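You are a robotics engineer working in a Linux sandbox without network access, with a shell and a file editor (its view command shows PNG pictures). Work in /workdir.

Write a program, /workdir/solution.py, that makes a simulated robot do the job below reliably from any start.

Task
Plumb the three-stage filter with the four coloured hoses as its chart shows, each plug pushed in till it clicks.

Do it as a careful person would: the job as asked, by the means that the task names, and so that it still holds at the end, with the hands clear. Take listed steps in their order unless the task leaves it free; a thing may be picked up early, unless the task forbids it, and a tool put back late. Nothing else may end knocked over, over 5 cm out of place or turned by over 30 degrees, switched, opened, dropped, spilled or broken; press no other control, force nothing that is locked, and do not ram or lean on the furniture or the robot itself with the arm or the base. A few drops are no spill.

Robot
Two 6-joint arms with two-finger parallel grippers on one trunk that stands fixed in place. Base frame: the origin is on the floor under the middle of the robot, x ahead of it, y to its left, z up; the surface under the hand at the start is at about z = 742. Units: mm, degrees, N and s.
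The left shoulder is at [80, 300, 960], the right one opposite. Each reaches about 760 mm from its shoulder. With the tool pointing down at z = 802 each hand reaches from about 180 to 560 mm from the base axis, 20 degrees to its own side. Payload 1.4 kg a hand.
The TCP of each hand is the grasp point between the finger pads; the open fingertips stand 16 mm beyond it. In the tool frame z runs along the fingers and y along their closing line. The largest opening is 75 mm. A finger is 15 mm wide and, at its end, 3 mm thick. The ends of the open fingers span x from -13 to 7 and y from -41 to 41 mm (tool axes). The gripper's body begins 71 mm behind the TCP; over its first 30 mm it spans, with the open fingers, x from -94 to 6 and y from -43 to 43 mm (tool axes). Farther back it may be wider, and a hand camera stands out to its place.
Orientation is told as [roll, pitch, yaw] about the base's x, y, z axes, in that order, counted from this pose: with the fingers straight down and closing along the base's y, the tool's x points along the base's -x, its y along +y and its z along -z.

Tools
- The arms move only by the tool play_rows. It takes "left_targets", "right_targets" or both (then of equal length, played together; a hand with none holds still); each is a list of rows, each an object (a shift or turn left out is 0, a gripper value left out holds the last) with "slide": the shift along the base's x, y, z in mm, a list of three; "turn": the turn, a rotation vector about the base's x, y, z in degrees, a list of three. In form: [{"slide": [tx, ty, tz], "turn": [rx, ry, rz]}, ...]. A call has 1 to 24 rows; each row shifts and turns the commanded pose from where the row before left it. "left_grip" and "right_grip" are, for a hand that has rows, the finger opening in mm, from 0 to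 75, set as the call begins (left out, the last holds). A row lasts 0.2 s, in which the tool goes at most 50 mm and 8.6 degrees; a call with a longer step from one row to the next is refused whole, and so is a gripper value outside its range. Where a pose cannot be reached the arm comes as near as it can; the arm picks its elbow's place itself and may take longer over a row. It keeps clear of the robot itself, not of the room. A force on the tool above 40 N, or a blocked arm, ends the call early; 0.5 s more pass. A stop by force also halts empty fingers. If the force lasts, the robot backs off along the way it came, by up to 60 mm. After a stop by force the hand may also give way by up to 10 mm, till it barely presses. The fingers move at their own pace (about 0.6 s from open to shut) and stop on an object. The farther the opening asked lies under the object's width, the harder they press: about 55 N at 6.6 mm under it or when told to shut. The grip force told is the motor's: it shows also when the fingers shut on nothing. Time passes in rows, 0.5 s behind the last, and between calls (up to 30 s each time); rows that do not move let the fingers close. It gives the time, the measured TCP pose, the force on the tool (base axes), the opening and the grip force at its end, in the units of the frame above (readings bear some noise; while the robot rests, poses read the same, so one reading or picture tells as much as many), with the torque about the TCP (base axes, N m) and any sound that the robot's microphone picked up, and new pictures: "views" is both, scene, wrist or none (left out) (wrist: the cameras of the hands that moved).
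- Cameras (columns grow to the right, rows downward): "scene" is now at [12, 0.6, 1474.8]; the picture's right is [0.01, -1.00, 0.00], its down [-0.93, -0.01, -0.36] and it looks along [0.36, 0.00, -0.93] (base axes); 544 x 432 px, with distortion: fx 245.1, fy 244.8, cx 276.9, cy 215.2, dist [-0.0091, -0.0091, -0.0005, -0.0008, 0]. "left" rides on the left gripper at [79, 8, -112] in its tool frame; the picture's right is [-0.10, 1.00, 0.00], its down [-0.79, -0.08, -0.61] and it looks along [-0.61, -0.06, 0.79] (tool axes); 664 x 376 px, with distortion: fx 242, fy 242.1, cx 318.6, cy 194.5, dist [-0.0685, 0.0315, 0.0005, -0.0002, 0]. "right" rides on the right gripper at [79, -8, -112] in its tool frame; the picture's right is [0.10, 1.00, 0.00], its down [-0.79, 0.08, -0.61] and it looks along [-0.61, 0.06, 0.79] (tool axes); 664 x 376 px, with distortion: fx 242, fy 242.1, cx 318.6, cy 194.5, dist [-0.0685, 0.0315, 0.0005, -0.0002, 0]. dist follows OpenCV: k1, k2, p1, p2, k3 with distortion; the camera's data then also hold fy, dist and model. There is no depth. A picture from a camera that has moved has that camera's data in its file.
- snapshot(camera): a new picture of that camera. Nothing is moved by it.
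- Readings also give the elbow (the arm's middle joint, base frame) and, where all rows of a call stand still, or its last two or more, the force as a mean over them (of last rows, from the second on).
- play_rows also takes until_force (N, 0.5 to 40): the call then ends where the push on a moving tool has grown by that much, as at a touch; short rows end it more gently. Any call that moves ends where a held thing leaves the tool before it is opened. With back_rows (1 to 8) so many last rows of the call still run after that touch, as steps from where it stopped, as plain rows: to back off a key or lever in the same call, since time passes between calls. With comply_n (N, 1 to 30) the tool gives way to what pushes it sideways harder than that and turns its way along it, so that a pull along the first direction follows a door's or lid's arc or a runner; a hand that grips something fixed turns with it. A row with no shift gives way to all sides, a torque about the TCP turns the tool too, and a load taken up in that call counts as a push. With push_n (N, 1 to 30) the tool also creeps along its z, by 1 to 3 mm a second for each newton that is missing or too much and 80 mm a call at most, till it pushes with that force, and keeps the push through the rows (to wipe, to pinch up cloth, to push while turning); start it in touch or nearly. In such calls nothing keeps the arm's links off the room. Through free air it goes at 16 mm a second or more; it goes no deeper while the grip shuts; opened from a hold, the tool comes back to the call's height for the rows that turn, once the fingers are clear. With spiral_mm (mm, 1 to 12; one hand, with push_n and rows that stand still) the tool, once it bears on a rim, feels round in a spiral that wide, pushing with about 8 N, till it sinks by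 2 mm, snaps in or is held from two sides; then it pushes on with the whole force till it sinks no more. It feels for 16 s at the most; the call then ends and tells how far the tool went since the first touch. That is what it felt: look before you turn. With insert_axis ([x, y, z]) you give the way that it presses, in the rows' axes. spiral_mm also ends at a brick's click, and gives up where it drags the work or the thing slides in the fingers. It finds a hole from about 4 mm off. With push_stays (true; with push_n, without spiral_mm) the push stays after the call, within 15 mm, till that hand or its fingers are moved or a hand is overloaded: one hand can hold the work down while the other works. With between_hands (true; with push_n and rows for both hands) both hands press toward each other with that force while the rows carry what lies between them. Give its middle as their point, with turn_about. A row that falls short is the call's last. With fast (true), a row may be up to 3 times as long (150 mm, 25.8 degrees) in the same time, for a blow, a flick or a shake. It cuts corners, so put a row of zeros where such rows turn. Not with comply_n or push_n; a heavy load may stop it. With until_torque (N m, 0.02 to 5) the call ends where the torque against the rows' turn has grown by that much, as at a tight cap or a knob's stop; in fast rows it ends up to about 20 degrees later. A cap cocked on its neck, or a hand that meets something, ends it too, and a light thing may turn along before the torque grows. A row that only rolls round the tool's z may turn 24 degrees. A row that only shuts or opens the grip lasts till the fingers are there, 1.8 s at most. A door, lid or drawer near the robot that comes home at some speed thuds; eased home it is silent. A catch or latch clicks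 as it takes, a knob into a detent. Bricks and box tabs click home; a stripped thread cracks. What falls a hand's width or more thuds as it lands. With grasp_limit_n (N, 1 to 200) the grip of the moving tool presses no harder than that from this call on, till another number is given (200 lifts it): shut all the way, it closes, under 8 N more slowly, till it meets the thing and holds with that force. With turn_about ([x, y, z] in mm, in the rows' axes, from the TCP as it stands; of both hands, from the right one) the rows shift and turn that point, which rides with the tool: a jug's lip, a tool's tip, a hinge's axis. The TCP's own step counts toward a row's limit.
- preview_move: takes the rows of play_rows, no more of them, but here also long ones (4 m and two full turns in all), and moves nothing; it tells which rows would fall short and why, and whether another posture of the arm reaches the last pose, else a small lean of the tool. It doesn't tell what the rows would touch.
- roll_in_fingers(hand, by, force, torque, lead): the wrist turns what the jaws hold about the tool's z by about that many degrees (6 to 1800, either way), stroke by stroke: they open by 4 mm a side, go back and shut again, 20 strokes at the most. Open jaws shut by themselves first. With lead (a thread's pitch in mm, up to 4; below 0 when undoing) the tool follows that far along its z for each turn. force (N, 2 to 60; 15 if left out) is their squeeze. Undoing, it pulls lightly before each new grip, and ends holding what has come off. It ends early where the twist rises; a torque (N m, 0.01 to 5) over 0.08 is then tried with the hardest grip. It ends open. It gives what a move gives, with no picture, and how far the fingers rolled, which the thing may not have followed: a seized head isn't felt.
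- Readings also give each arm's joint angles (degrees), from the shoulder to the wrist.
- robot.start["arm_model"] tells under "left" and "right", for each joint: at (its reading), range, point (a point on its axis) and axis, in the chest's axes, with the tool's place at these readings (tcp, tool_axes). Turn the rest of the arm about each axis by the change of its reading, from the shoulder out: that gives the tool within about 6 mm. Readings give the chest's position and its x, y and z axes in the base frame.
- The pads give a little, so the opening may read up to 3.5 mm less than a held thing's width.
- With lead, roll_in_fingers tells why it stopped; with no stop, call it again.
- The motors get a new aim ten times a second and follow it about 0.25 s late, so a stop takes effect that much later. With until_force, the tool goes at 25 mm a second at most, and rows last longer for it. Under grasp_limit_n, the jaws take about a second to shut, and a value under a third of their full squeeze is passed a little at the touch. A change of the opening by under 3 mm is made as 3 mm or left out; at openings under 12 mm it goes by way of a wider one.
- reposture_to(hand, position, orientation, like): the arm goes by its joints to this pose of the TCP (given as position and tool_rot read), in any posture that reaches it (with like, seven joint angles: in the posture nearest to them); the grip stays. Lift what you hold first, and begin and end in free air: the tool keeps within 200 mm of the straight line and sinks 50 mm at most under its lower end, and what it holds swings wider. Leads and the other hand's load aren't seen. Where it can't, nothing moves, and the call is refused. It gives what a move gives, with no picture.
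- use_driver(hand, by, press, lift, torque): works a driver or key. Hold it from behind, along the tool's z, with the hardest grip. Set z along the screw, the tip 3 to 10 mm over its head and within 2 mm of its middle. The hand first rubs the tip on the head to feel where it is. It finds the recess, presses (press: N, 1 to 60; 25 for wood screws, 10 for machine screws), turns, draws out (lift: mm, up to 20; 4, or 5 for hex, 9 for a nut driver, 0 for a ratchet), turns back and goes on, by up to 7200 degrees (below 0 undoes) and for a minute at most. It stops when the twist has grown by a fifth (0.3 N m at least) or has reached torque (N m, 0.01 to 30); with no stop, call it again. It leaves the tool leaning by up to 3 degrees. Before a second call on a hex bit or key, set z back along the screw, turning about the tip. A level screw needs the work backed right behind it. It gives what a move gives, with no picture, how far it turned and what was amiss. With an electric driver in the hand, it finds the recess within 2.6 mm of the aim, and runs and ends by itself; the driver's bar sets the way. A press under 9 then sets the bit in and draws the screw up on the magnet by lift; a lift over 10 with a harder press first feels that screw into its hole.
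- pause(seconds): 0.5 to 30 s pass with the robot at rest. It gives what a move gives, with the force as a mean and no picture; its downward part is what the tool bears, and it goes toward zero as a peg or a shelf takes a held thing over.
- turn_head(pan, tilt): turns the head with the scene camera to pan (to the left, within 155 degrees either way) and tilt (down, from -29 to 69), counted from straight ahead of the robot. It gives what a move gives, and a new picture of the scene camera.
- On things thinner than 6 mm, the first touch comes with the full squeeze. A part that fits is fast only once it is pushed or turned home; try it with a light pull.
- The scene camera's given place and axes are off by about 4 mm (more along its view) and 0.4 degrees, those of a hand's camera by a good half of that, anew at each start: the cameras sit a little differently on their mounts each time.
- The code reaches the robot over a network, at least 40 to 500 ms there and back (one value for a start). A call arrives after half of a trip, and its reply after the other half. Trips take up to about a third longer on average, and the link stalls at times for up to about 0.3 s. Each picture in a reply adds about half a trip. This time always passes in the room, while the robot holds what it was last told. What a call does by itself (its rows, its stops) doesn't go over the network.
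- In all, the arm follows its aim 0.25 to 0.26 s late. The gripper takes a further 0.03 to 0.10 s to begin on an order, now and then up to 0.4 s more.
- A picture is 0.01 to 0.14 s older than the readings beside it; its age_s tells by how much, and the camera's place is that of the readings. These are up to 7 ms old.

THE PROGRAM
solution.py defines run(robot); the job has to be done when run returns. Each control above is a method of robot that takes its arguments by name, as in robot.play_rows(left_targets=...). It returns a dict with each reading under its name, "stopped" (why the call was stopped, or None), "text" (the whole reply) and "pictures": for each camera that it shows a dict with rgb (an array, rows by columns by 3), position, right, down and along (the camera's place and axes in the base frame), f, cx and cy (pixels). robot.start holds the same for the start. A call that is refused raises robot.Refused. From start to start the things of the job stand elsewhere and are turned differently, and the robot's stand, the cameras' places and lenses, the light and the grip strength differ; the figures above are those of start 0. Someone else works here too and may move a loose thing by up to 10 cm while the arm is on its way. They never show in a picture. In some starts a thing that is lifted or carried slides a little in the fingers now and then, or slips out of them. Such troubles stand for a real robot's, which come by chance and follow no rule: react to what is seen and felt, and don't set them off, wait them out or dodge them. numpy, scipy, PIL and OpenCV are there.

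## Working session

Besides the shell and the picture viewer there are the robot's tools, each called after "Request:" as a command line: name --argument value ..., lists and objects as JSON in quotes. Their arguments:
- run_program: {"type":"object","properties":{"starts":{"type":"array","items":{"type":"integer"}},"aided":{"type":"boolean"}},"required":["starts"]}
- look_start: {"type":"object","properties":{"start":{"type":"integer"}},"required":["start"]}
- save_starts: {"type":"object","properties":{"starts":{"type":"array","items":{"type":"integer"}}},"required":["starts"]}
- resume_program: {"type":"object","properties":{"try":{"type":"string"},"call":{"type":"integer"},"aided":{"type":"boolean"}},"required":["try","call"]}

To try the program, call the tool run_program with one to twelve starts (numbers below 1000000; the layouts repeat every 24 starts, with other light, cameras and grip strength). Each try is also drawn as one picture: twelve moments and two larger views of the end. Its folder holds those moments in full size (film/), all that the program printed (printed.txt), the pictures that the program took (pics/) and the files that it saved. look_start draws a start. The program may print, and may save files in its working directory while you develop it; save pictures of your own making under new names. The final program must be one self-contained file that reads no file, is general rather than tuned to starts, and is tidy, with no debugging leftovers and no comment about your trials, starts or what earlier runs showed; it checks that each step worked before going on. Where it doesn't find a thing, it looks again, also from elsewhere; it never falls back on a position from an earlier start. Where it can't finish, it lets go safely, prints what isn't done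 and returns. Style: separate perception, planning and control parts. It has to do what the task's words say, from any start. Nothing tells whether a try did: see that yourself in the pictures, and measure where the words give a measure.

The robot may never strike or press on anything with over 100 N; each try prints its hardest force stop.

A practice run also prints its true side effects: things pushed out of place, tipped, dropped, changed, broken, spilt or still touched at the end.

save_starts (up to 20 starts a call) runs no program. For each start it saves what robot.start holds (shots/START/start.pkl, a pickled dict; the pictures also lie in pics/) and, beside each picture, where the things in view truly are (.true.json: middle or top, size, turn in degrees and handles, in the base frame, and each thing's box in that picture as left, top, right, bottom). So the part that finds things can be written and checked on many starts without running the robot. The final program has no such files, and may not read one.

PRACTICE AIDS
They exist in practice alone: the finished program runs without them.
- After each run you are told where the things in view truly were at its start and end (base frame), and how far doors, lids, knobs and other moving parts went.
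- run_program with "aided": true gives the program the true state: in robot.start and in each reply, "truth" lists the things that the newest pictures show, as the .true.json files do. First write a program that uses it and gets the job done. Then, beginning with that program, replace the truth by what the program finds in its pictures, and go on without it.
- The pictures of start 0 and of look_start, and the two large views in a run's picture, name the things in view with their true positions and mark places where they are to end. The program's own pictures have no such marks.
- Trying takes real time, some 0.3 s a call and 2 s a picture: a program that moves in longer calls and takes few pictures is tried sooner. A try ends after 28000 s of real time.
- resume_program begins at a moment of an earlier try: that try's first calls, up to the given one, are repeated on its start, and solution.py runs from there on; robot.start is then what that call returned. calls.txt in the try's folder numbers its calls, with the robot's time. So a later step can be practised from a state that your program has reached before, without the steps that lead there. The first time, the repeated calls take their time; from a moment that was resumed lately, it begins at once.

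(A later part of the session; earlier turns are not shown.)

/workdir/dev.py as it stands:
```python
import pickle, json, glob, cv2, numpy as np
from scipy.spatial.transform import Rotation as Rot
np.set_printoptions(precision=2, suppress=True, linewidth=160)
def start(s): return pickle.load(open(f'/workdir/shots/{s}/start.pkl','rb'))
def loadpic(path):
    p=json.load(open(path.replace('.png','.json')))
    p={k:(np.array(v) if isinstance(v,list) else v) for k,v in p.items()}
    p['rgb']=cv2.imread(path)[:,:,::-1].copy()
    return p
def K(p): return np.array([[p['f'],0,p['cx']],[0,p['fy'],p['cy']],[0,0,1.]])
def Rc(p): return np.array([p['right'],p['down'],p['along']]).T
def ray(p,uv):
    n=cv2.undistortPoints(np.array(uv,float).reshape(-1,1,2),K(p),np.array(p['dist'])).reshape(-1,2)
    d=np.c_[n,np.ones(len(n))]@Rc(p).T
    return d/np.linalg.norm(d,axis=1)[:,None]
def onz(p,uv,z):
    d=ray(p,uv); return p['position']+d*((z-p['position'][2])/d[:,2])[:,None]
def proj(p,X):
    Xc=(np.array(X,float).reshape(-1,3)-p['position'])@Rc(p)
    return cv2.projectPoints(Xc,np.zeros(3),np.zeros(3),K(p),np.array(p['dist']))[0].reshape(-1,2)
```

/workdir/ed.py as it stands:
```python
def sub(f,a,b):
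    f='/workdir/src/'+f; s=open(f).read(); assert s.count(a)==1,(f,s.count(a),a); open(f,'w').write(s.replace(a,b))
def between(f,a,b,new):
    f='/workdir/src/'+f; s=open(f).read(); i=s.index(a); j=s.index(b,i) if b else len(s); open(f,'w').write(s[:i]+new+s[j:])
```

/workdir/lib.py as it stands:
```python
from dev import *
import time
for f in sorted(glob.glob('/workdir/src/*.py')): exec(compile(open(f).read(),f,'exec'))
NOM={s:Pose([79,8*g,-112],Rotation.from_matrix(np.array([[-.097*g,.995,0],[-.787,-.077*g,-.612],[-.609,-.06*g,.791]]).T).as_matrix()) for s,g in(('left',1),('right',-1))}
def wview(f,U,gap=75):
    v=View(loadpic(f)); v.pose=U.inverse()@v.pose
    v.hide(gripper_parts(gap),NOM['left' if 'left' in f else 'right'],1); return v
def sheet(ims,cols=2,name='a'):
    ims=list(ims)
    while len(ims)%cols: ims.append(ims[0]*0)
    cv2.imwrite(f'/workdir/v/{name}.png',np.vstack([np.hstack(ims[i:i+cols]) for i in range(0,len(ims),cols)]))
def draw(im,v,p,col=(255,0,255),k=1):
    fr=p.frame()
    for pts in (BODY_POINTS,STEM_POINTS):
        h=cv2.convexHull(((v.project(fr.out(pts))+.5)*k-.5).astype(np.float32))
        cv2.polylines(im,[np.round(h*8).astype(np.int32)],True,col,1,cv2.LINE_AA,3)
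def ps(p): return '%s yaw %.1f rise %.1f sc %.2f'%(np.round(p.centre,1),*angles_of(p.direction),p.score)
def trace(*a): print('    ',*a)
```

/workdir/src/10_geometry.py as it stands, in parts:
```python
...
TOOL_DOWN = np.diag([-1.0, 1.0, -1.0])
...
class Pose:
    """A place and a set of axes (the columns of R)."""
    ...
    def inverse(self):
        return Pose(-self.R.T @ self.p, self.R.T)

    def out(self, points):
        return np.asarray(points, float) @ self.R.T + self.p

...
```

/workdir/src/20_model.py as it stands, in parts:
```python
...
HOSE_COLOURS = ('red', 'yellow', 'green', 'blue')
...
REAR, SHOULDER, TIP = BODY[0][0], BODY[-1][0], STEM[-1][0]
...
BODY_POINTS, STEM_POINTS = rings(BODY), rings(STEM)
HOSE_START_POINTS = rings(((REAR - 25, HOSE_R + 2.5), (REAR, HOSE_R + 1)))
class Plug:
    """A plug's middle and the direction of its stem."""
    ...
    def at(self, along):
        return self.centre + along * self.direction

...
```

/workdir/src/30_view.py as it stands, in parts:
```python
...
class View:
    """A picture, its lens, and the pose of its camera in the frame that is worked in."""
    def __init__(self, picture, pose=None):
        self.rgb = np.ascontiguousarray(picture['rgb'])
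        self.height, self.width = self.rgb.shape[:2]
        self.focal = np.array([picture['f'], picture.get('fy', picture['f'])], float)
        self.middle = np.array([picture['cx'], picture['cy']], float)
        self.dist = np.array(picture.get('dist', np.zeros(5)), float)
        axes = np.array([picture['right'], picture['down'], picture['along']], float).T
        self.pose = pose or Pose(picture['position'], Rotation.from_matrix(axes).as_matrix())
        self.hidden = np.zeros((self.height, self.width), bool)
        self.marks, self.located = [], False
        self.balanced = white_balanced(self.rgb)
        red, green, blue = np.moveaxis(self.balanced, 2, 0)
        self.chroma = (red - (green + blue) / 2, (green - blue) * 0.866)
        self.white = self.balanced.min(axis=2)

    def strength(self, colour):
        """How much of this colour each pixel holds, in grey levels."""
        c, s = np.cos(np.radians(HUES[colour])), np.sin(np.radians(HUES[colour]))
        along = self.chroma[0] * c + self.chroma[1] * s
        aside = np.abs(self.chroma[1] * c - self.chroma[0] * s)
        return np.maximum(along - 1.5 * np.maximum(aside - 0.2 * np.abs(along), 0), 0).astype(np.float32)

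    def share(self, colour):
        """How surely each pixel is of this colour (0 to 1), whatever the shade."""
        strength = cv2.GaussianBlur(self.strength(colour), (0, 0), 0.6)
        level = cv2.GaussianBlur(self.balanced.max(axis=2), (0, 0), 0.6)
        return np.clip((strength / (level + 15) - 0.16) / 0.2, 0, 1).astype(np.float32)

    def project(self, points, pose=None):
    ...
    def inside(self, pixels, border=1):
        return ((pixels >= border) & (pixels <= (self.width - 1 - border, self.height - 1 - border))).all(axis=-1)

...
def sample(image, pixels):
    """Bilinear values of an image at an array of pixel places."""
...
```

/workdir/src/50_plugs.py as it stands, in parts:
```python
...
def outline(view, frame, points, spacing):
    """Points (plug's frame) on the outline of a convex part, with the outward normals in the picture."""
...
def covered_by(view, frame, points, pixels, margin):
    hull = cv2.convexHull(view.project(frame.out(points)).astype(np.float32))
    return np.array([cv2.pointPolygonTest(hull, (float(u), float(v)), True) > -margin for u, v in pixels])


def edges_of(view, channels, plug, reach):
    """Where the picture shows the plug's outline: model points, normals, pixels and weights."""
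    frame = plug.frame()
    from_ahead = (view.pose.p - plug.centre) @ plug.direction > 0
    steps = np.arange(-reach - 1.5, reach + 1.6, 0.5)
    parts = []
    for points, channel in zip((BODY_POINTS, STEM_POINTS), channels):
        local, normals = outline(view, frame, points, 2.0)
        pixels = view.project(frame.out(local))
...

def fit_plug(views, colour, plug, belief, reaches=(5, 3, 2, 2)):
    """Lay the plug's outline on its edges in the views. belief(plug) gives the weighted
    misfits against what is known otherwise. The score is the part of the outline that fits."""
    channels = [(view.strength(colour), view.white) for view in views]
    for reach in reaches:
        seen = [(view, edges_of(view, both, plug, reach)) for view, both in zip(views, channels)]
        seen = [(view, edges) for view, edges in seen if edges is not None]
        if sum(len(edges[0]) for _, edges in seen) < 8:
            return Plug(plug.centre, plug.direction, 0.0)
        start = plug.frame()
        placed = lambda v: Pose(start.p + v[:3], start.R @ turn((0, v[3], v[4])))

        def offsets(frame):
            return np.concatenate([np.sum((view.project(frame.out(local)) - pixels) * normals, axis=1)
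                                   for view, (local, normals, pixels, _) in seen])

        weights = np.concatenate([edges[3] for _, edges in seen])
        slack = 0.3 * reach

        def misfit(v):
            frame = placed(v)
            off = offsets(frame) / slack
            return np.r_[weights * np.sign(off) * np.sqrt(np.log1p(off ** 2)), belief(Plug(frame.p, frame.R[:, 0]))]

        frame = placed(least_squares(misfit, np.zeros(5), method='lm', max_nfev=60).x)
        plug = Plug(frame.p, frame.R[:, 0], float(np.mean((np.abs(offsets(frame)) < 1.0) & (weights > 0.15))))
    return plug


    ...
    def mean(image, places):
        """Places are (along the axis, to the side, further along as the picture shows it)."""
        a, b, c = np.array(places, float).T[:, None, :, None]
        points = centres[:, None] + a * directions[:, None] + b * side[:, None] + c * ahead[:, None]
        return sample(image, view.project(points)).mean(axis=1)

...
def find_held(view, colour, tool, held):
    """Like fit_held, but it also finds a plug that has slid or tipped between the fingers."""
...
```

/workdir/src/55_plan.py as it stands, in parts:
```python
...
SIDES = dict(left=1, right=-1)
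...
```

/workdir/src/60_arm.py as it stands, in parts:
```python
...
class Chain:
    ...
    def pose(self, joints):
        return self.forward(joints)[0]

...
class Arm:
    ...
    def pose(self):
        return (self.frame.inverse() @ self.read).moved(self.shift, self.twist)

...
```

```bash
cd /workdir; sed -n '432,462p;548,566p' runs/014_start0/printed.txt | grep -v "look True" | cut -c1-190; echo ......; sed -n '940,1000p' runs/014_start0/printed.txt | grep -v "look True" | cut -c1-190
```

```text
235 361.8 l 9 [371.7, 123.3, 890.5] [-5.4, -29.0, 2.9] F [1.0, -2.1, 1.4] gap 13.2 55.0   
236 None snapshot left [([398.0, 131.0, 870.0], -88.0, 101), ([340.0, 250.0, 752.0], -34.0, 73)] 
    held [-34.9  -0.7  37.7] [-77.8  -2.1  62.7] 0.37 [399.7 131.4 871.1] yaw -1.7 rise -10.8 sc 0.62 tip [-2.8 21.  -2.6]
237 365.3 l 12 [367.4, 124.2, 881.9] [-5.8, -39.6, 5.1] F [-3.6, 2.6, -0.4] gap 13.2 54.8   
238 367.6 l 9 [368.9, 122.3, 882.9] [-6.4, -39.5, 5.5] F [-1.5, -0.2, 1.3] gap 13.2 55.1   
239 370.0 l 9 [368.9, 122.7, 884.9] [-6.4, -39.6, 5.6] F [-2.0, 0.7, -0.5] gap 13.2 54.8   
240 372.3 l 9 [367.8, 123.3, 883.8] [-6.1, -39.5, 5.3] F [-2.8, 1.8, -0.6] gap 13.2 55.0   
241 None snapshot left [([397.0, 133.0, 867.0], -86.0, 112), ([346.0, 253.0, 750.0], -35.0, 84)] 
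    held [-35.6  -0.8  37.2] [-81.   -2.2  58.6] -0.01 [398.7 132.7 868. ] yaw -0.2 rise 2.9 sc 0.56 tip [-3.4 22.8 -0.3]
242 375.5 l 10 [375.7, 122.5, 883.3] [-6.6, -40.1, 5.7] F [-2.8, 1.2, -0.7] gap 13.2 54.8   
243 377.3 l 6 [404.5, 121.2, 901.4] [-10.2, -45.8, 10.5] F [-0.2, 0.2, -0.4] gap 0.0 42.7 stopped in row 5 (left hand): the held thing left the tool; the commanded pose is now the measured o
Trying again: the fingers hold no plug (opening 0 mm).
244 378.3 l 1 [404.8, 122.3, 901.6] [-9.6, -46.0, 10.3] F [-1.5, -0.9, 0.2] gap 32.0 0.1   
245 379.4 l 3 [399.7, 121.9, 938.5] [-9.9, -46.0, 10.2] F [0.2, 1.2, -2.3] gap 32.0 0.0   
246 382.5 l 13 [259.6, 508.9, 992.6] [-4.9, -23.2, 42.7] F [-1.9, -4.4, -3.7] gap 32.0 0.0   
247 None snapshot scene [([413.0, 176.0, 751.0], -52.0, 94), ([362.0, 236.0, 751.0], -44.0, 94)] 
    places {'red': [-104.0, 318.0], 'yellow': [-33.0, 96.0]}
    plan 0.41 [('yellow', 'left', None, 1), ('red', 'left', None, 1)]
248 385.8 l 11 [269.7, 200.0, 930.2] [-5.0, -18.5, 1.8] F [-2.0, 2.3, -1.9] gap 74.6 0.0   
249 None snapshot left [([413.0, 176.0, 751.0], -52.0, 94), ([362.0, 236.0, 751.0], -44.0, 94)] 
    survey [415.2 175.8 749.8] yaw 34.0 rise 0.0 sc 1.09 [364.3 236.3 749.7] yaw 43.2 rise 0.0 sc 1.07
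    room (np.float64(35.0), np.float64(35.0))
    room (np.float64(35.0), np.float64(35.0))
    room (np.float64(35.0), np.float64(35.0))
    grasp 0.86 left [ -61.   126.1 -119.8] yaw 43.7 rise 0.0 sc 1.07 Grasp(lean=35, roll=0, left=19.0, right=19.0)
250 388.6 l 7 [352.4, 212.4, 932.5] [-4.8, -32.9, 46.1] F [-1.4, 1.2, -0.1] gap 37.6 0.1   
251 389.9 l 4 [351.0, 212.7, 825.1] [-4.7, -32.8, 46.6] F [0.1, -0.3, 2.9] gap 37.6 0.1   
252 391.2 l 4 [351.6, 216.0, 795.0] [-4.4, -32.6, 47.0] F [0.4, 0.3, 2.0] gap 37.6 0.0   
297 454.7 l 20 [385.1, 129.2, 885.2] [-3.9, -2.6, 1.8] F [-0.7, -0.4, -0.2] gap 14.5 54.5 stopped in row 8 (left hand): the arm was blocked (hand on something outside); the commanded pose is
    press 26 0.38 
298 457.1 l 23 [373.2, 134.1, 883.2] [-2.8, -2.0, 1.8] F [-1.6, -0.9, 0.6] gap 14.5 54.6 stopped in row 10 (left hand): the arm was blocked; the commanded pose is now the measured one  
    press 28.5 -11.33 
299 459.3 l 24 [371.8, 135.5, 878.7] [-2.4, -3.9, 1.2] F [-1.6, -1.7, 0.7] gap 14.5 54.8 stopped in row 9 (left hand): the arm was blocked; the commanded pose is now the measured one  
    press 31 -13.5 
300 None snapshot left [([387.0, 141.0, 866.0], -90.0, 91), ([352.0, 240.0, 754.0], -51.0, 66)] 
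    held [-37.3   0.2  13.4] [-100.     0.7   -1.7] -0.11 [387.6 141.6 863.9] yaw -0.5 rise 3.6 sc 0.89 tip [-14.5  31.5  -4.2]
301 460.5 l 2 [383.9, 126.0, 878.2] [-4.8, -10.4, 2.1] F [1.1, 0.2, -0.4] gap 14.5 54.8   
302 462.8 l 9 [383.4, 124.8, 889.7] [-4.1, -1.4, 0.9] F [0.3, -0.8, 0.0] gap 14.5 54.5   
303 464.4 l 5 [383.2, 125.4, 888.0] [-4.1, -0.3, 1.1] F [-2.5, 0.6, -0.7] gap 14.5 54.7   
304 466.0 l 5 [382.7, 126.1, 886.8] [-4.6, -0.1, 0.8] F [-6.8, 2.8, -0.7] gap 14.5 55.1   
305 None snapshot left [([398.0, 132.0, 874.0], -91.0, 87), ([354.0, 231.0, 755.0], -46.0, 61)] 
    held [-37.6   0.2  13.2] [-99.9   0.6  -4.1] -0.03 [399.5 131.4 870.7] yaw -0.7 rise 1.5 sc 0.92 tip [-2.5 21.4  1.8]
306 468.9 l 11 [389.2, 125.3, 887.4] [-4.5, 0.4, 0.7] F [-1.2, -0.5, 0.5] gap 14.5 54.2   
307 470.9 l 7 [391.8, 126.6, 887.5] [-4.3, 0.3, 1.0] F [-8.7, -0.6, 0.7] gap 14.5 55.4   
308 None snapshot left [([402.0, 131.0, 874.0], -91.0, 86), ([355.0, 231.0, 755.0], -44.0, 60)] 
......
    held [-33.4  -0.1  35.2] [-77.3  -0.4  63.5] -0.19 [398.5 300.1 870. ] yaw -0.0 rise 1.0 sc 0.68 tip [ -4.7 190.3   0.9]
503 747.2 l 11 [379.4, 297.6, 886.0] [-3.0, -43.3, 2.4] F [-3.1, 0.6, -0.4] gap 14.5 55.0   
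504 749.1 l 7 [382.1, 298.7, 885.8] [-3.0, -43.5, 2.4] F [-16.5, 0.9, -1.3] gap 14.5 55.0   
505 None snapshot left [([403.0, 300.0, 868.0], 87.0, 100), ([416.0, 237.0, 869.0], 90.0, 90)] 
    held [-34.   -0.3  34.8] [-79.5  -0.9  60.6] 0.08 [406.1 299.6 868.6] yaw -0.0 rise 3.0 sc 0.68 tip [  2.8 189.9   0.3]
506 752.8 l 15 [381.5, 299.2, 885.5] [-3.0, -43.2, 2.4] F [-6.4, -0.1, -0.2] gap 14.5 55.4   
    press 17 9.5 
507 757.0 l 18 [381.4, 297.9, 885.2] [-2.9, -43.2, 2.2] F [-1.9, 0.9, -2.7] gap 14.5 55.2   
    press 22 9.28 
508 759.2 l 20 [372.5, 298.5, 879.5] [-2.7, -40.8, 2.0] F [-1.3, 0.3, -0.1] gap 14.5 55.2 stopped in row 9 (left hand): the arm was blocked; the commanded pose is now the measured one  
    press 26 0.72 
509 761.8 l 23 [376.5, 298.5, 869.2] [-3.0, -41.5, 2.0] F [-1.4, 0.7, 0.4] gap 14.5 55.2 stopped in row 11 (left hand): the arm was blocked; the commanded pose is now the measured one  
    press 28.5 4.56 
510 764.2 l 24 [375.9, 298.3, 871.4] [-3.1, -41.6, 2.2] F [-3.2, 0.8, 1.0] gap 14.5 54.6 stopped in row 10 (left hand): the arm was blocked; the commanded pose is now the measured one  
    press 31 4.29 
511 None snapshot left [([395.0, 300.0, 854.0], 77.0, 112), ([416.0, 237.0, 869.0], 90.0, 91)] 
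    held [-35.3  -0.3  33.8] [-81.1  -1.   58.5] -0.42 [402.6 299.7 856.2] yaw -0.4 rise 3.0 sc 0.65 tip [ -0.7 189.8 -12.1]
512 765.4 l 2 [382.5, 298.6, 890.9] [-3.6, -46.6, 2.7] F [3.7, 0.1, 1.5] gap 14.5 54.4   
513 768.1 l 11 [370.9, 299.6, 889.2] [-3.5, -39.1, 2.3] F [1.8, 0.6, -2.0] gap 14.5 54.5   
514 770.2 l 8 [373.9, 297.2, 888.3] [-3.3, -38.8, 2.1] F [0.4, 0.5, 0.6] gap 14.5 55.3   
515 772.6 l 9 [372.3, 299.6, 886.2] [-3.5, -38.4, 2.1] F [-1.4, 1.0, -0.9] gap 14.5 54.6   
516 774.9 l 9 [373.3, 299.7, 887.7] [-3.2, -38.5, 2.0] F [-0.8, 0.4, 0.1] gap 14.5 55.2   
517 None snapshot left [([393.0, 301.0, 872.0], 78.0, 109), ([416.0, 237.0, 869.0], 90.0, 91)] 
    held [-35.6  -0.3  33.6] [-82.7  -0.9  56.2] -0.05 [398.9 300.4 871.8] yaw -0.2 rise 1.6 sc 0.63 tip [ -4.4 190.6   2.9]
518 777.4 l 9 [373.9, 298.7, 888.2] [-2.8, -36.9, 1.4] F [-2.1, 1.1, -0.8] gap 14.5 55.1   
519 None snapshot left [([393.0, 300.0, 872.0], 79.0, 108), ([416.0, 237.0, 869.0], 90.0, 91)] 
    held [-36.   -0.3  33.3] [-84.3  -0.8  53.8] 0.0 [399.6 299.5 871.9] yaw -0.6 rise 1.7 sc 0.71 tip [ -3.7 189.5   3.1]
520 780.0 l 9 [373.4, 298.9, 889.3] [-3.5, -35.4, 2.2] F [-0.7, 0.9, 0.5] gap 14.5 55.2   
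521 782.3 l 9 [375.0, 300.1, 888.0] [-3.2, -35.1, 1.7] F [-0.1, 0.3, 0.0] gap 14.5 55.5   
522 784.6 l 9 [373.4, 298.7, 887.8] [-3.2, -35.0, 1.5] F [-1.6, 1.3, 0.1] gap 14.5 55.0   
523 787.0 l 9 [374.3, 298.5, 888.4] [-3.2, -35.2, 1.8] F [-1.3, 0.8, 1.0] gap 14.5 54.8   
524 None snapshot left [([393.0, 299.0, 872.0], 80.0, 106), ([416.0, 237.0, 869.0], 91.0, 91)] 
    held [-36.4  -0.3  32.9] [-86.4  -0.7  50.4] -0.03 [400.  299.1 871.3] yaw -0.5 rise 2.3 sc 0.67 tip [ -3.3 189.2   2.7]
525 789.9 l 11 [384.6, 299.0, 890.1] [-3.0, -35.8, 2.0] F [-4.1, 0.3, 0.6] gap 14.5 54.3   
526 792.1 l 8 [386.9, 298.0, 890.6] [-2.9, -35.8, 1.8] F [-11.3, 1.1, -3.9] gap 14.5 54.9   
527 None snapshot left [([403.0, 300.0, 873.0], 80.0, 106), ([416.0, 237.0, 869.0], 90.0, 91)] 
    held [-37.   -0.1  32.5] [-88.5  -0.3  46.6] -0.09 [410.3 299.4 871.7] yaw -0.2 rise 4.8 sc 0.69 tip [  6.9 189.6   4.1]
528 795.9 l 15 [386.4, 299.8, 889.2] [-2.7, -35.4, 1.8] F [-10.8, -0.1, 0.5] gap 14.5 54.9   
    press 17 12.54 
529 800.0 l 18 [386.5, 299.5, 889.1] [-2.6, -35.1, 1.7] F [-8.5, -0.4, -0.7] gap 14.5 55.3   
    press 22 12.58 
530 802.0 l 20 [376.0, 298.3, 884.8] [-2.4, -32.4, 1.4] F [-1.2, -0.2, 1.1] gap 14.5 55.3 stopped in row 7 (left hand): the arm was blocked; the commanded pose is now the measured one  
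    press 26 1.76 
531 804.5 l 23 [392.0, 299.2, 880.4] [-3.1, -37.1, 1.9] F [-1.2, -0.3, 0.1] gap 14.9 54.9 stopped in row 11 (left hand): the arm was blocked; the commanded pose is now the measured one  
    press 28.5 17.67 
532 806.6 l 23 [391.0, 299.2, 880.2] [-3.2, -34.4, 1.8] F [-2.4, 1.0, 0.5] gap 14.9 55.3 stopped in row 8 (left hand): the force on the tool passed its limit at 40 N (the readings are from a
    press 31 16.62 
533 None snapshot left [([404.0, 299.0, 869.0], 58.0, 159), ([416.0, 237.0, 869.0], 90.0, 91)] 
Trying again: the plug is not seen in the fingers.
534 809.0 l 7 [329.5, 299.7, 893.3] [-3.4, -35.9, 1.9] F [2.6, -0.5, 0.7] gap 14.9 55.3   
535 810.6 l 5 [304.8, 300.1, 833.4] [-3.1, -30.6, 1.5] F [-0.3, 0.7, 3.7] gap 14.9 55.0   
536 None snapshot left [([315.0, 301.0, 822.0], 59.0, 155), ([416.0, 237.0, 869.0], 91.0, 91)] 
537 811.9 l 5 [309.5, 300.8, 813.7] [-3.1, -31.3, 1.6] F [1.3, 0.3, 0.4] gap 14.9 54.6    -7.8, 0.0, 110.1, 53.2, 83.7, -3.7]
```

```bash
cd /workdir; head -12 runs/014_start0/calls.txt | cut -c1-200; grep -n "held\|snapshot\|grasp\|down\|INSERTED" runs/014_start0/printed.txt | awk -F: '$1>385 && $1<440' | cut -c1-175; echo; grep -n "held\|snapshot\|grasp\|down\|INSERTED\|touch\|both" runs/014_start0/printed.txt | awk -F: '$1>895 && $1<942' | cut -c1-175
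```

```text
1 2.4 s play_rows
2 5.0 s play_rows
3 5.0 s snapshot
4 5.3 s snapshot
5 9.0 s play_rows
6 9.0 s snapshot
7 10.4 s play_rows
8 11.7 s play_rows
9 13.1 s play_rows
10 13.1 s snapshot
11 15.8 s play_rows
12 16.5 s play_rows
388:211 None snapshot left [([313.0, 232.0, 751.0], -9.0, 95), ([264.0, 241.0, 751.0], -15.0, 95)] 
393:213 None snapshot left [([313.0, 232.0, 751.0], -9.0, 95), ([264.0, 241.0, 751.0], -15.0, 95)] 
398:    down [ 0.2 -1.8 -2.5] -0.0
402:218 None snapshot left [([309.0, 234.0, 794.0], -9.0, 95), ([261.0, 243.0, 750.0], -12.0, 90)] 
404:    held [-28.2  -0.6  32.3] [-83.6  -1.9  54.8] 1.65 [308.2 228.4 795.5] yaw 77.3 rise -0.8 sc 0.58 tip [-112.2  139.8  -74.3]
408:222 None snapshot left [([373.0, 136.0, 864.0], -85.0, 96), ([307.0, 241.0, 752.0], -34.0, 71)] 
410:    held [-28.4   0.1  32.1] [-84.1   0.4  54.1] -0.43 [365.7 136.8 867. ] yaw 2.5 rise 0.6 sc 0.64 tip [-36.4  27.8  -2.3]
412:224 None snapshot left [([401.0, 128.0, 877.0], -88.0, 95), ([320.0, 243.0, 754.0], -24.0, 66)] 
414:    held [-28.3   0.   32.2] [-83.6   0.1  54.9] -0.05 [394.  128.9 880. ] yaw -0.7 rise -1.1 sc 0.64 tip [-7.9 18.8 10. ]
416:226 None snapshot left [([402.0, 132.0, 877.0], -88.0, 96), ([324.0, 244.0, 753.0], -25.0, 67)] 
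418:    held [-28.4  -0.1  32.2] [-83.6  -0.2  54.9] 0.07 [395.2 132.4 879.9] yaw -0.7 rise -0.1 sc 0.61 tip [-6.8 22.4 10.4]
420:228 None snapshot left [([402.0, 132.0, 873.0], -89.0, 103), ([333.0, 248.0, 752.0], -29.0, 72)] 
422:    held [-31.3  -0.2  30. ] [-86.3  -0.6  50.6] -0.12 [396.8 132.4 876. ] yaw -1.6 rise 0.4 sc 0.53 tip [-5.2 22.   6.7]
429:234 None snapshot left [([402.0, 133.0, 870.0], -87.0, 104), ([339.0, 249.0, 752.0], -32.0, 75)] 
431:    held [-35.5  -0.   33.8] [-88.5  -0.1  46.6] -0.54 [401.6 132.7 870.7] yaw 0.2 rise 2.9 sc 0.53 tip [-0.5 23.   2.3]
433:236 None snapshot left [([398.0, 131.0, 870.0], -88.0, 101), ([340.0, 250.0, 752.0], -34.0, 73)] 
435:    held [-34.9  -0.7  37.7] [-77.8  -2.1  62.7] 0.37 [399.7 131.4 871.1] yaw -1.7 rise -10.8 sc 0.62 tip [-2.8 21.  -2.6]

898:479 None snapshot left [([333.0, 357.0, 755.0], 153.0, 61), ([416.0, 237.0, 870.0], 90.0, 89)] 
903:    down [ 1.5 -0.3 -0.6] -0.64
907:484 None snapshot left [([333.0, 357.0, 797.0], 152.0, 61), ([416.0, 237.0, 870.0], 90.0, 89)] 
909:    held [-29.5   0.3  28.4] [-82.2   0.9  57. ] -0.45 [333.1 353.8 802.3] yaw 51.5 rise -34.6 sc 0.65 tip [-81.7 258.  -80. ]
912:487 None snapshot left [([374.0, 307.0, 866.0], 89.0, 96), ([416.0, 237.0, 870.0], 90.0, 89)] 
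914:    held [-33.9  -0.   33.5] [-83.1  -0.1  55.6] 0.51 [376.4 307.1 865.8] yaw -0.0 rise 2.8 sc 0.62 tip [-26.9 197.2  -2.6]
916:489 None snapshot left [([394.0, 300.0, 882.0], 89.0, 93), ([416.0, 237.0, 870.0], 90.0, 89)] 
918:    held [-34.    0.1  33.5] [-83.3   0.3  55.4] -0.12 [395.7 300.1 882.3] yaw -0.7 rise -0.1 sc 0.74 tip [ -7.6 190.1  12.7]
920:491 None snapshot left [([402.0, 299.0, 882.0], 89.0, 93), ([416.0, 237.0, 870.0], 90.0, 89)] 
922:    held [-34.    0.1  33.4] [-83.5   0.2  55. ] 0.0 [404.2 299.2 882.2] yaw -0.5 rise 0.1 sc 0.79 tip [  0.9 189.3  12.8]
923:    touch [  0.9 189.3  12.8] [ 0.6  0.  -0.8]
929:497 None snapshot left [([400.0, 300.0, 869.0], 89.0, 93), ([416.0, 237.0, 870.0], 90.0, 90)] 
931:    held [-32.6  -0.4  35.8] [-72.7  -1.1  68.7] 0.1 [402.1 299.6 869.9] yaw -1.0 rise -9.8 sc 0.74 tip [ -1.5 189.5  -3.4]
933:499 None snapshot left [([399.0, 300.0, 865.0], 86.0, 103), ([416.0, 237.0, 870.0], 90.0, 90)] 
935:    held [-33.2  -0.4  35.4] [-75.9  -1.2  65.1] 0.1 [401.1 300.1 866.4] yaw -0.4 rise 2.9 sc 0.69 tip [ -2.2 190.2  -1.9]
938:502 None snapshot left [([396.0, 300.0, 869.0], 87.0, 100), ([416.0, 237.0, 869.0], 90.0, 90)] 
940:    held [-33.4  -0.1  35.2] [-77.3  -0.4  63.5] -0.19 [398.5 300.1 870. ] yaw -0.0 rise 1.0 sc 0.68 tip [ -4.7 190.3   0.9]
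```

```bash
cd /workdir; cat > held.py <<'E'
import re,sys,glob,numpy as np,os
def entries(d):
    f=d+'/log.txt' if os.path.exists(d+'/log.txt') else d+'/printed.txt'
    L=open(f).read().split('\n')
    pics=sorted((f for f in glob.glob(d+'/pics/*.png') if not os.path.basename(f).startswith('000')),key=lambda f:int(os.path.basename(f).split('_')[0]))
    k=-1; out=[]; colour=None
    for i,l in enumerate(L):
        m=re.match(r'(\d+) \S+ (snapshot|turn_head) (\w*) ?(.*)',l)
        if m:
            k+=1; n=int(m[1]); side=m[3]
            try: truth=eval(m[4][:m[4].rindex(']')+1])
            except Exception: truth=[]
        if l.strip().startswith('held'):
            v=[float(x) for x in re.findall(r'-?\d+\.?\d*',l)]
            t=min(truth,key=lambda t:np.linalg.norm(np.array(t[0])-v[7:10])) if truth else None
            out.append(dict(line=i+1,n=n,side=side,pic=pics[k],tip=v[:3],dir=v[3:6],centre=v[7:10],yaw=v[10],rise=v[11],score=v[12],truth=t))
    return out
if __name__=='__main__':
    for d in sys.argv[1:]:
        E=entries(d); print(d,len(E))
        print(' '.join('%d:%+.0f'%(e['n'],e['rise']-(e['truth'][2]-90)) for e in E if e['truth'] and abs(e['rise']-(e['truth'][2]-90))>3.5))
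        err=np.array([e['rise']-(e['truth'][2]-90) for e in E if e['truth']]); print(np.percentile(err,[5,25,50,75,95]))
E
python held.py runs/014_start{0,1,8,9}
```

```text
runs/014_start0 106
107:-10 109:-9 111:-8 115:-8 117:-8 120:-6 218:-6 222:-5 224:-6 226:-6 228:-13 234:-11 236:-22 241:-19 305:+4 308:+4 313:+5 315:+5 318:+6 321:+5 324:+5 327:+5 330:+5 333:+5 336:+5 484:-6 497:-13 499:-10 502:-9 505:-7 511:-19 517:-17 519:-16 524:-14 527:-11
[-13.475  -2.55    0.      1.3     5.   ]
runs/014_start1 70
55:-13 109:-4 114:-13 117:-10 119:-9 122:-8 126:-8 129:-6 192:-15 194:-13 196:-13 202:-12 205:-12 211:-12
[-12.765  -3.125  -0.8     0.2     1.565]
runs/014_start8 64
315:-5
[-2.8   -0.475  0.5    1.1    2.07 ]
runs/014_start9 41

[-2.3 -1.   0.2  0.7  1.5]
```

```bash
cd /workdir; cat > t23.py <<'E'
from lib import *
from held import entries
ims=[]
for d,ns in (('014_start0',(107,222,236,489,497,511)),('014_start1',(55,109,114,192,205)),('014_start8',(315,))):
    E={e['n']:e for e in entries('runs/'+d)}
    for n in ns:
        e=E[n]; v=View(loadpic(e['pic']),NOM[e['side']])
        k=5; c=v.project(np.array([-1,0,9.])).astype(int); x0,y0=c[0]-33,c[1]-40
        im=cv2.resize(v.rgb[:,:,::-1],None,fx=k,fy=k,interpolation=cv2.INTER_CUBIC)
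        im=np.clip(im*1.5,0,255).astype(np.uint8)
        im=im[y0*k:(y0+80)*k,x0*k:(x0+66)*k][::-1,::-1].copy()
        cv2.putText(im,'%d est %.0f true %d'%(n,e['rise'],e['truth'][2]-90),(3,14),0,.55,(0,255,255),1); ims.append(im)
sheet(ims,4)
E
python t23.py
```

```text
(no output)
```

View /workdir/v/a.png

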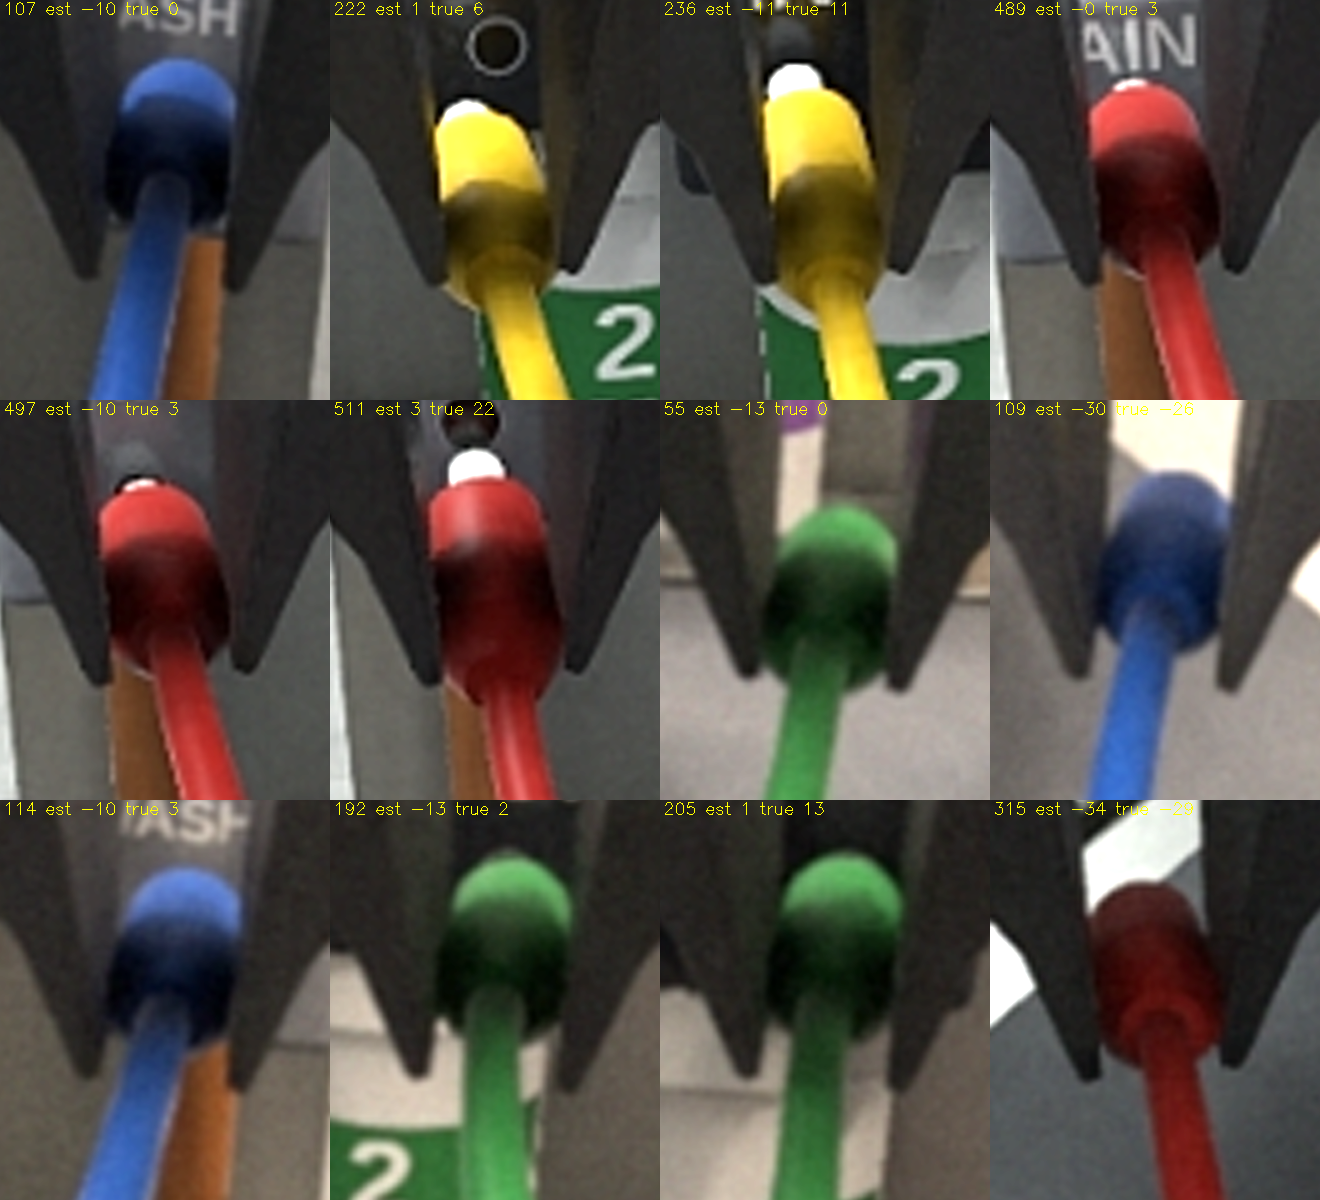

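```bash
cd /workdir; cat > t24.py <<'E'
from lib import *
from held import entries
import os,sys
from multiprocessing import Pool
def cams(s):
    st=start(s%24); out={}
    for side in SIDES:
        axes=Rotation.from_euler('xyz',st[side+'_tool_rot'],degrees=True).as_matrix()@TOOL_DOWN
        out[side]=Pose(st[side+'_position'],axes).inverse()@View(st['pictures'][side]).pose
    return out
def samples(dirs):
    S=[]
    for d in dirs:
        C=cams(int(d.split('start')[1]))
        for e in entries(d):
            if not e['truth']: continue
            v=View(loadpic(e['pic']),C[e['side']])
            px=v.project(np.array(e['tip'])-np.array(e['dir'])/100*np.array([[20],[25],[30]]))
            e['colour']=max(HOSE_COLOURS,key=lambda c:sample(v.share(c),px).sum())
            e['cam']=C[e['side']]; e['d']=d
            e['L']=np.degrees(np.arctan2(e['dir'][2],-e['dir'][0]))+e['rise']-(e['truth'][2]-90)
            S.append(e)
    return S
I=Pose(np.zeros(3),np.eye(3))
def dirL(L): return np.array([-np.cos(np.radians(L)),0,np.sin(np.radians(L))])
def one(e):
    v=View(loadpic(e['pic']),e['cam']); out=[]
    c=np.array(e['tip'])-np.array(e['dir'])/100*18
    for dl in (-8,0,8):
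        d=dirL(e['L']+dl); p=find_held(v,e['colour'],I,Plug(c-4.5*d,d))
        p=find_held(v,e['colour'],I,p)
        out.append((np.degrees(np.arctan2(p.direction[2],-p.direction[0]))-e['L'],p.score,*p.at(TIP)))
    return out
if __name__=='__main__':
    S=samples(sys.argv[1:])
    with Pool(os.cpu_count()) as P: R=np.array(P.map(one,S))
    for k in range(3): print(np.percentile(R[:,k,0],[1,5,25,50,75,95,99]),'score',np.percentile(R[:,k,1],[1,5,25,50]))
    print(' '.join('%s/%d%s:%+.0f'%(e['d'][-2:],e['n'],e['colour'][0],r[np.abs(r[:,0]).argmax(),0]) for e,r in zip(S,R) if np.abs(r[:,0]).max()>4.5))
E
nproc; time OMP_NUM_THREADS=1 python t24.py runs/014_start{0,1,8,9}
```

```text
2
[-7.86 -7.32 -4.26 -0.84  2.47  6.58  7.07] score [0.39 0.48 0.62 0.75]
[-6.08 -3.51 -1.1  -0.31  0.66 10.18 12.99] score [0.41 0.56 0.67 0.77]
[-6.51 -3.81 -0.66  4.9   7.11  8.04  8.74] score [0.46 0.5  0.61 0.72]
t0/37g:+8 t0/58b:+6 t0/62b:+6 t0/65b:+6 t0/67b:+8 t0/71b:+7 t0/79b:+6 t0/82b:+5 t0/99b:-8 t0/102b:+11 t0/107b:+11 t0/109b:+9 t0/111b:+9 t0/115b:+10 t0/117b:+7 t0/120b:+9 t0/125b:+6 t0/177g:+7 t0/180g:+8 t0/182g:+8 t0/184g:+7 t0/190g:+8 t0/194g:+7 t0/197g:+8 t0/200g:+6 t0/222y:+6 t0/224y:+7 t0/226y:+7 t0/228y:+5 t0/300y:-6 t0/305y:-6 t0/308y:-6 t0/313y:-6 t0/315y:-6 t0/318y:-7 t0/321y:-6 t0/324y:-7 t0/327y:-6 t0/330y:-7 t0/333y:-7 t0/336y:-6 t0/484r:+6 t0/487r:+6 t0/489r:+6 t0/491r:+6 t0/497r:+6 t0/499r:+5 t0/502r:+6 t0/505r:+5 t0/552r:+6 t0/555r:-7 t0/557r:+5 t0/563r:-8 t0/565r:-8 t0/572r:+5 t1/15y:+5 t1/34r:+5 t1/55g:+13 t1/74b:+9 t1/78b:+7 t1/80b:+7 t1/82b:+6 t1/84b:+8 t1/88b:+5 t1/91b:+6 t1/95b:+7 t1/109b:+7 t1/112b:+7 t1/114b:+11 t1/117b:+11 t1/119b:+10 t1/122b:+10 t1/126b:+12 t1/129b:+10 t1/133b:-8 t1/149g:+8 t1/153g:+8 t1/156g:+9 t1/158g:+8 t1/162g:+9 t1/167g:+8 t1/169g:+8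 t1/172g:+8 t1/175g:+8 t1/189g:+6 t1/192g:+13 t1/194g:+13 t1/196g:+13 t1/202g:+12 t1/205g:+13 t1/211g:+12 t1/368r:-7 t1/370r:-6 t1/373r:-6 t1/375r:+6 t1/381r:-7 t1/386r:+6 t1/390r:+6 t1/393r:+6 t1/396r:+7 t8/37g:-7 t8/58b:-5 t8/62b:+7 t8/65b:+6 t8/67b:+6 t8/76b:+8 t8/79b:+8 t8/96b:+7 t8/99b:+8 t8/101b:+7 t8/103b:+7 t8/107b:+7 t8/110b:+7 t8/113b:+7 t8/129g:+7 t8/133g:+7 t8/136g:+7 t8/138g:+6 t8/144g:+7 t8/147g:+7 t8/150g:-6 t8/153g:-6 t8/169g:+7 t8/172g:+7 t8/174g:+8 t8/176g:-8 t8/180g:+9 t8/182g:+9 t8/185g:+8 t8/189g:-8 t8/244y:+6 t8/247y:+6 t8/249y:+5 t8/254y:+5 t8/256y:+6 t8/259y:+5 t8/315r:+6 t8/318r:+7 t8/320r:+7 t8/322r:+5 t8/326r:+7 t8/329r:+7 t8/332r:-7 t9/35g:+6 t9/101b:+21 t9/108b:+5 t9/135g:+8 t9/139g:+8 t9/141g:+7 t9/143g:+7 t9/149g:-6 t9/154g:+8 t9/157g:+8 t9/160g:+8 t9/174g:+5 t9/177g:+8 t9/179g:-7 t9/181g:+8 t9/187g:-8 t9/192g:+8 t9/194g:-8 t9/197g:+7 t9/200g:+8
real	1m49.581s
user	2m50.082s
sys	0m10.236s
```

```bash
cd /workdir; cat > t23.py <<'E'
from lib import *
from held import entries
ims=[]
for d,ns in (('014_start0',((107,'blue'),(236,'yellow'),(497,'red'))),('014_start1',((55,'green'),(114,'blue'),(205,'green'))),('014_start8',((315,'red'),)),('014_start9',((101,'blue'),))):
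    E={e['n']:e for e in entries('runs/'+d)}
    for n,col in ns:
        e=E[n]; v=View(loadpic(e['pic']),NOM[e['side']])
        k=4; c=v.project(np.array([-1,0,9.])).astype(int); x0,y0=c[0]-27,c[1]-36
        st=cv2.GaussianBlur(v.strength(col),(0,0),0.5); lv=cv2.GaussianBlur(v.balanced.max(axis=2),(0,0),0.5)
        for a in (v.rgb[:,:,::-1]*1.5, np.dstack([st/(lv+4)*320]*3)):
            im=cv2.resize(np.clip(a,0,255).astype(np.uint8)[y0:y0+70,x0:x0+54],None,fx=k,fy=k,interpolation=cv2.INTER_CUBIC)[::-1,::-1].copy()
            ims.append(im)
sheet(ims,6)
E
python t23.py
```

```text
(no output)
```

View /workdir/v/a.png

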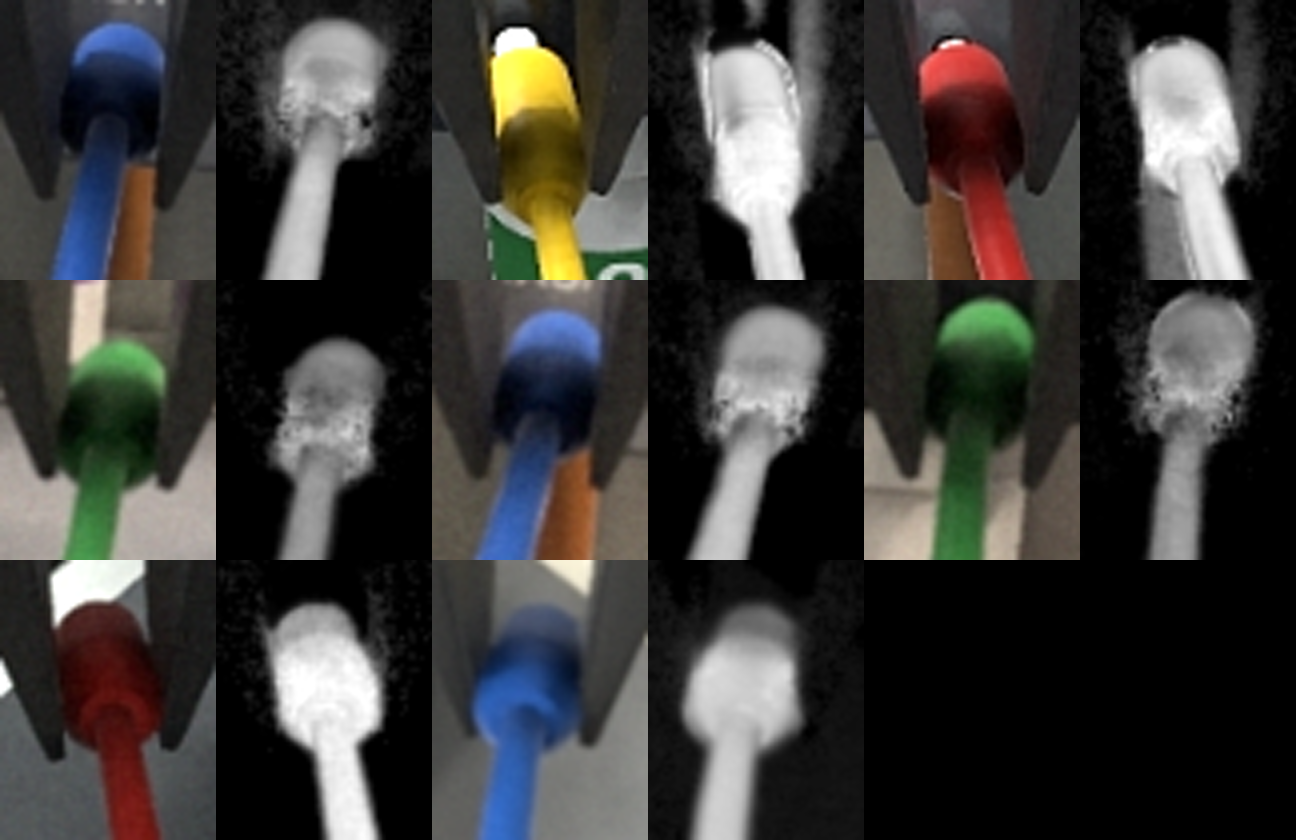

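```bash
cd /workdir; python - <<'E'
from ed import *
between('50_plugs.py','def edges_of','def fit_plug','''def colour_edges(view, colour, inner, lines):
    """Along lines of pixels, how strongly each step looks like the border of a coloured body.
    The colour's purity has to fall there, which tells the border from the edge of a shadow."""
    rgb = sample(view.balanced, lines).mean(axis=0)
    purity = sample(view.purity(colour), lines).mean(axis=0)
    purity = np.minimum(purity / max(0.8 * np.median(sample(view.purity(colour), inner)), 0.18), 1)
    leaves = np.clip(1.4 * (purity[:, :-8] - purity[:, 8:]) - 0.2, 0, 1)
    return leaves * np.linalg.norm(rgb[:, 2:-6] - rgb[:, 6:-2], axis=2)


def white_edges(view, lines):
    white = sample(view.white, lines).mean(axis=0)
    return white[:, 2:-6] - white[:, 6:-2]


def edges_of(view, colour, plug, reach):
    """Where the picture shows the plug's outline: model points, normals, pixels and weights."""
    frame = plug.frame()
    from_ahead = (view.pose.p - plug.centre) @ plug.direction > 0
    steps = np.arange(-reach - 2.5, reach + 2.6, 0.5)
    offsets = steps[4:-4]
    inner = view.project(np.array([plug.at(s) for s in range(-17, 8, 2)]))
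    parts = []
    for points in (BODY_POINTS, STEM_POINTS):
        local, normals = outline(view, frame, points, 2.0)
        pixels = view.project(frame.out(local))
        keep = view.inside(pixels, reach + 2)
        keep &= sample(view.hidden.astype(np.float32), pixels - normals) < 0.5
        if points is STEM_POINTS:
            keep &= ~covered_by(view, frame, BODY_POINTS, pixels, 1.5)
        else:
            keep &= ~covered_by(view, frame, HOSE_START_POINTS, pixels, 0.5)
            if from_ahead:
                keep &= ~covered_by(view, frame, STEM_POINTS, pixels, 1.5)
        if not keep.any():
            continue
        local, normals, pixels = local[keep], normals[keep], pixels[keep]
        across, tangents = steps[:, None] * normals[:, None], normals[:, ::-1] * (1, -1)
        lines = np.array([(pixels + t * tangents)[:, None] + across for t in (-0.7, 0, 0.7)])
        fall = colour_edges(view, colour, inner, lines) if points is BODY_POINTS else white_edges(view, lines)
        best = np.argmax((fall * np.exp(-0.5 * (offsets / (1.2 * reach)) ** 2))[:, 1:-1], axis=1) + 1
        before, peak, after = (fall[np.arange(len(best)), best + k] for k in (-1, 0, 1))
        shift = np.clip(0.5 * (before - after) / np.minimum(before - 2 * peak + after, -1e-3), -1, 1)
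        weight = np.clip((peak - 4) / 22, 0, 1) * (1.0 if points is BODY_POINTS else 0.7)
        parts.append((local, normals, pixels + (offsets[best] + 0.5 * shift)[:, None] * normals, weight))
    return [np.concatenate(column) for column in zip(*parts)] if parts else None


''')
sub('50_plugs.py','''    channels = [(view.strength(colour), view.white) for view in views]
''','')
sub('50_plugs.py','[(view, edges_of(view, both, plug, reach)) for view, both in zip(views, channels)]','[(view, edges_of(view, colour, plug, reach)) for view in views]')
sub('30_view.py','''    def share(self, colour):
        """How surely each pixel is of this colour (0 to 1), whatever the shade."""
        strength = cv2.GaussianBlur(self.strength(colour), (0, 0), 0.6)
        level = cv2.GaussianBlur(self.balanced.max(axis=2), (0, 0), 0.6)
        return np.clip((strength / (level + 15) - 0.16) / 0.2, 0, 1).astype(np.float32)
''','''    def purity(self, colour, floor=6):
        """The part of each pixel's brightness that is of this colour; dark pixels count as floor brighter."""
        if (colour, floor) not in self.purities:
            strength = cv2.GaussianBlur(self.strength(colour), (0, 0), 0.6)
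            level = cv2.GaussianBlur(self.balanced.max(axis=2), (0, 0), 0.6)
            self.purities[colour, floor] = strength / (level + floor)
        return self.purities[colour, floor]

    def share(self, colour):
        """How surely each pixel is of this colour (0 to 1), whatever the shade."""
        return np.clip((self.purity(colour, 15) - 0.16) / 0.2, 0, 1)
''')
sub('30_view.py','''        self.white = self.balanced.min(axis=2)
''','''        self.white = self.balanced.min(axis=2)
        self.purities = {}
''')
E
cat >> t24.py <<'E'
E
sed -i 's/S=samples(sys.argv\[1:\])/S=pickle.load(open("heldS.pkl","rb")) if len(sys.argv)<2 else samples(sys.argv[1:]); pickle.dump(S,open("heldS.pkl","wb")); S=S[::2]/' t24.py
time OMP_NUM_THREADS=1 python t24.py runs/014_start{0,1,8,9}
```

```text
[-8.2  -6.54 -4.12 -2.03 -0.68  1.57  2.86] score [0.54 0.6  0.68 0.79]
[-5.62 -4.87 -3.04 -1.54 -0.05  1.97  3.82] score [0.58 0.61 0.73 0.81]
[-5.52 -4.7  -2.53 -0.77  1.79  7.37  9.46] score [0.54 0.61 0.7  0.79]
t0/58b:+7 t0/79b:-6 t0/107b:+7 t0/125b:-5 t0/200g:-5 t0/234y:+21 t0/241y:+12 t0/287y:-6 t0/305y:-6 t0/313y:-6 t0/318y:-7 t0/324y:-6 t0/330y:-6 t0/336y:-6 t0/517r:-5 t0/563r:-10 t0/568r:-6 t1/95b:-20 t1/156g:+8 t1/162g:+6 t1/175g:-6 t1/196g:-8 t1/205g:+6 t1/332r:-5 t1/345r:-5 t1/370r:-6 t1/375r:-7 t1/386r:-7 t1/393r:-8 t8/76b:-5 t8/99b:+6 t8/174g:-6 t8/185g:-5 t8/211y:-5 t8/244y:+5 t8/249y:+7 t8/256y:-5 t8/263y:-5 t8/288r:-5 t8/318r:+9 t8/322r:+8 t8/329r:+8 t9/101b:+10 t9/181g:-5 t9/232y:-5 t9/244y:-6
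real	0m59.097s
user	1m15.720s
sys	0m0.489s
```

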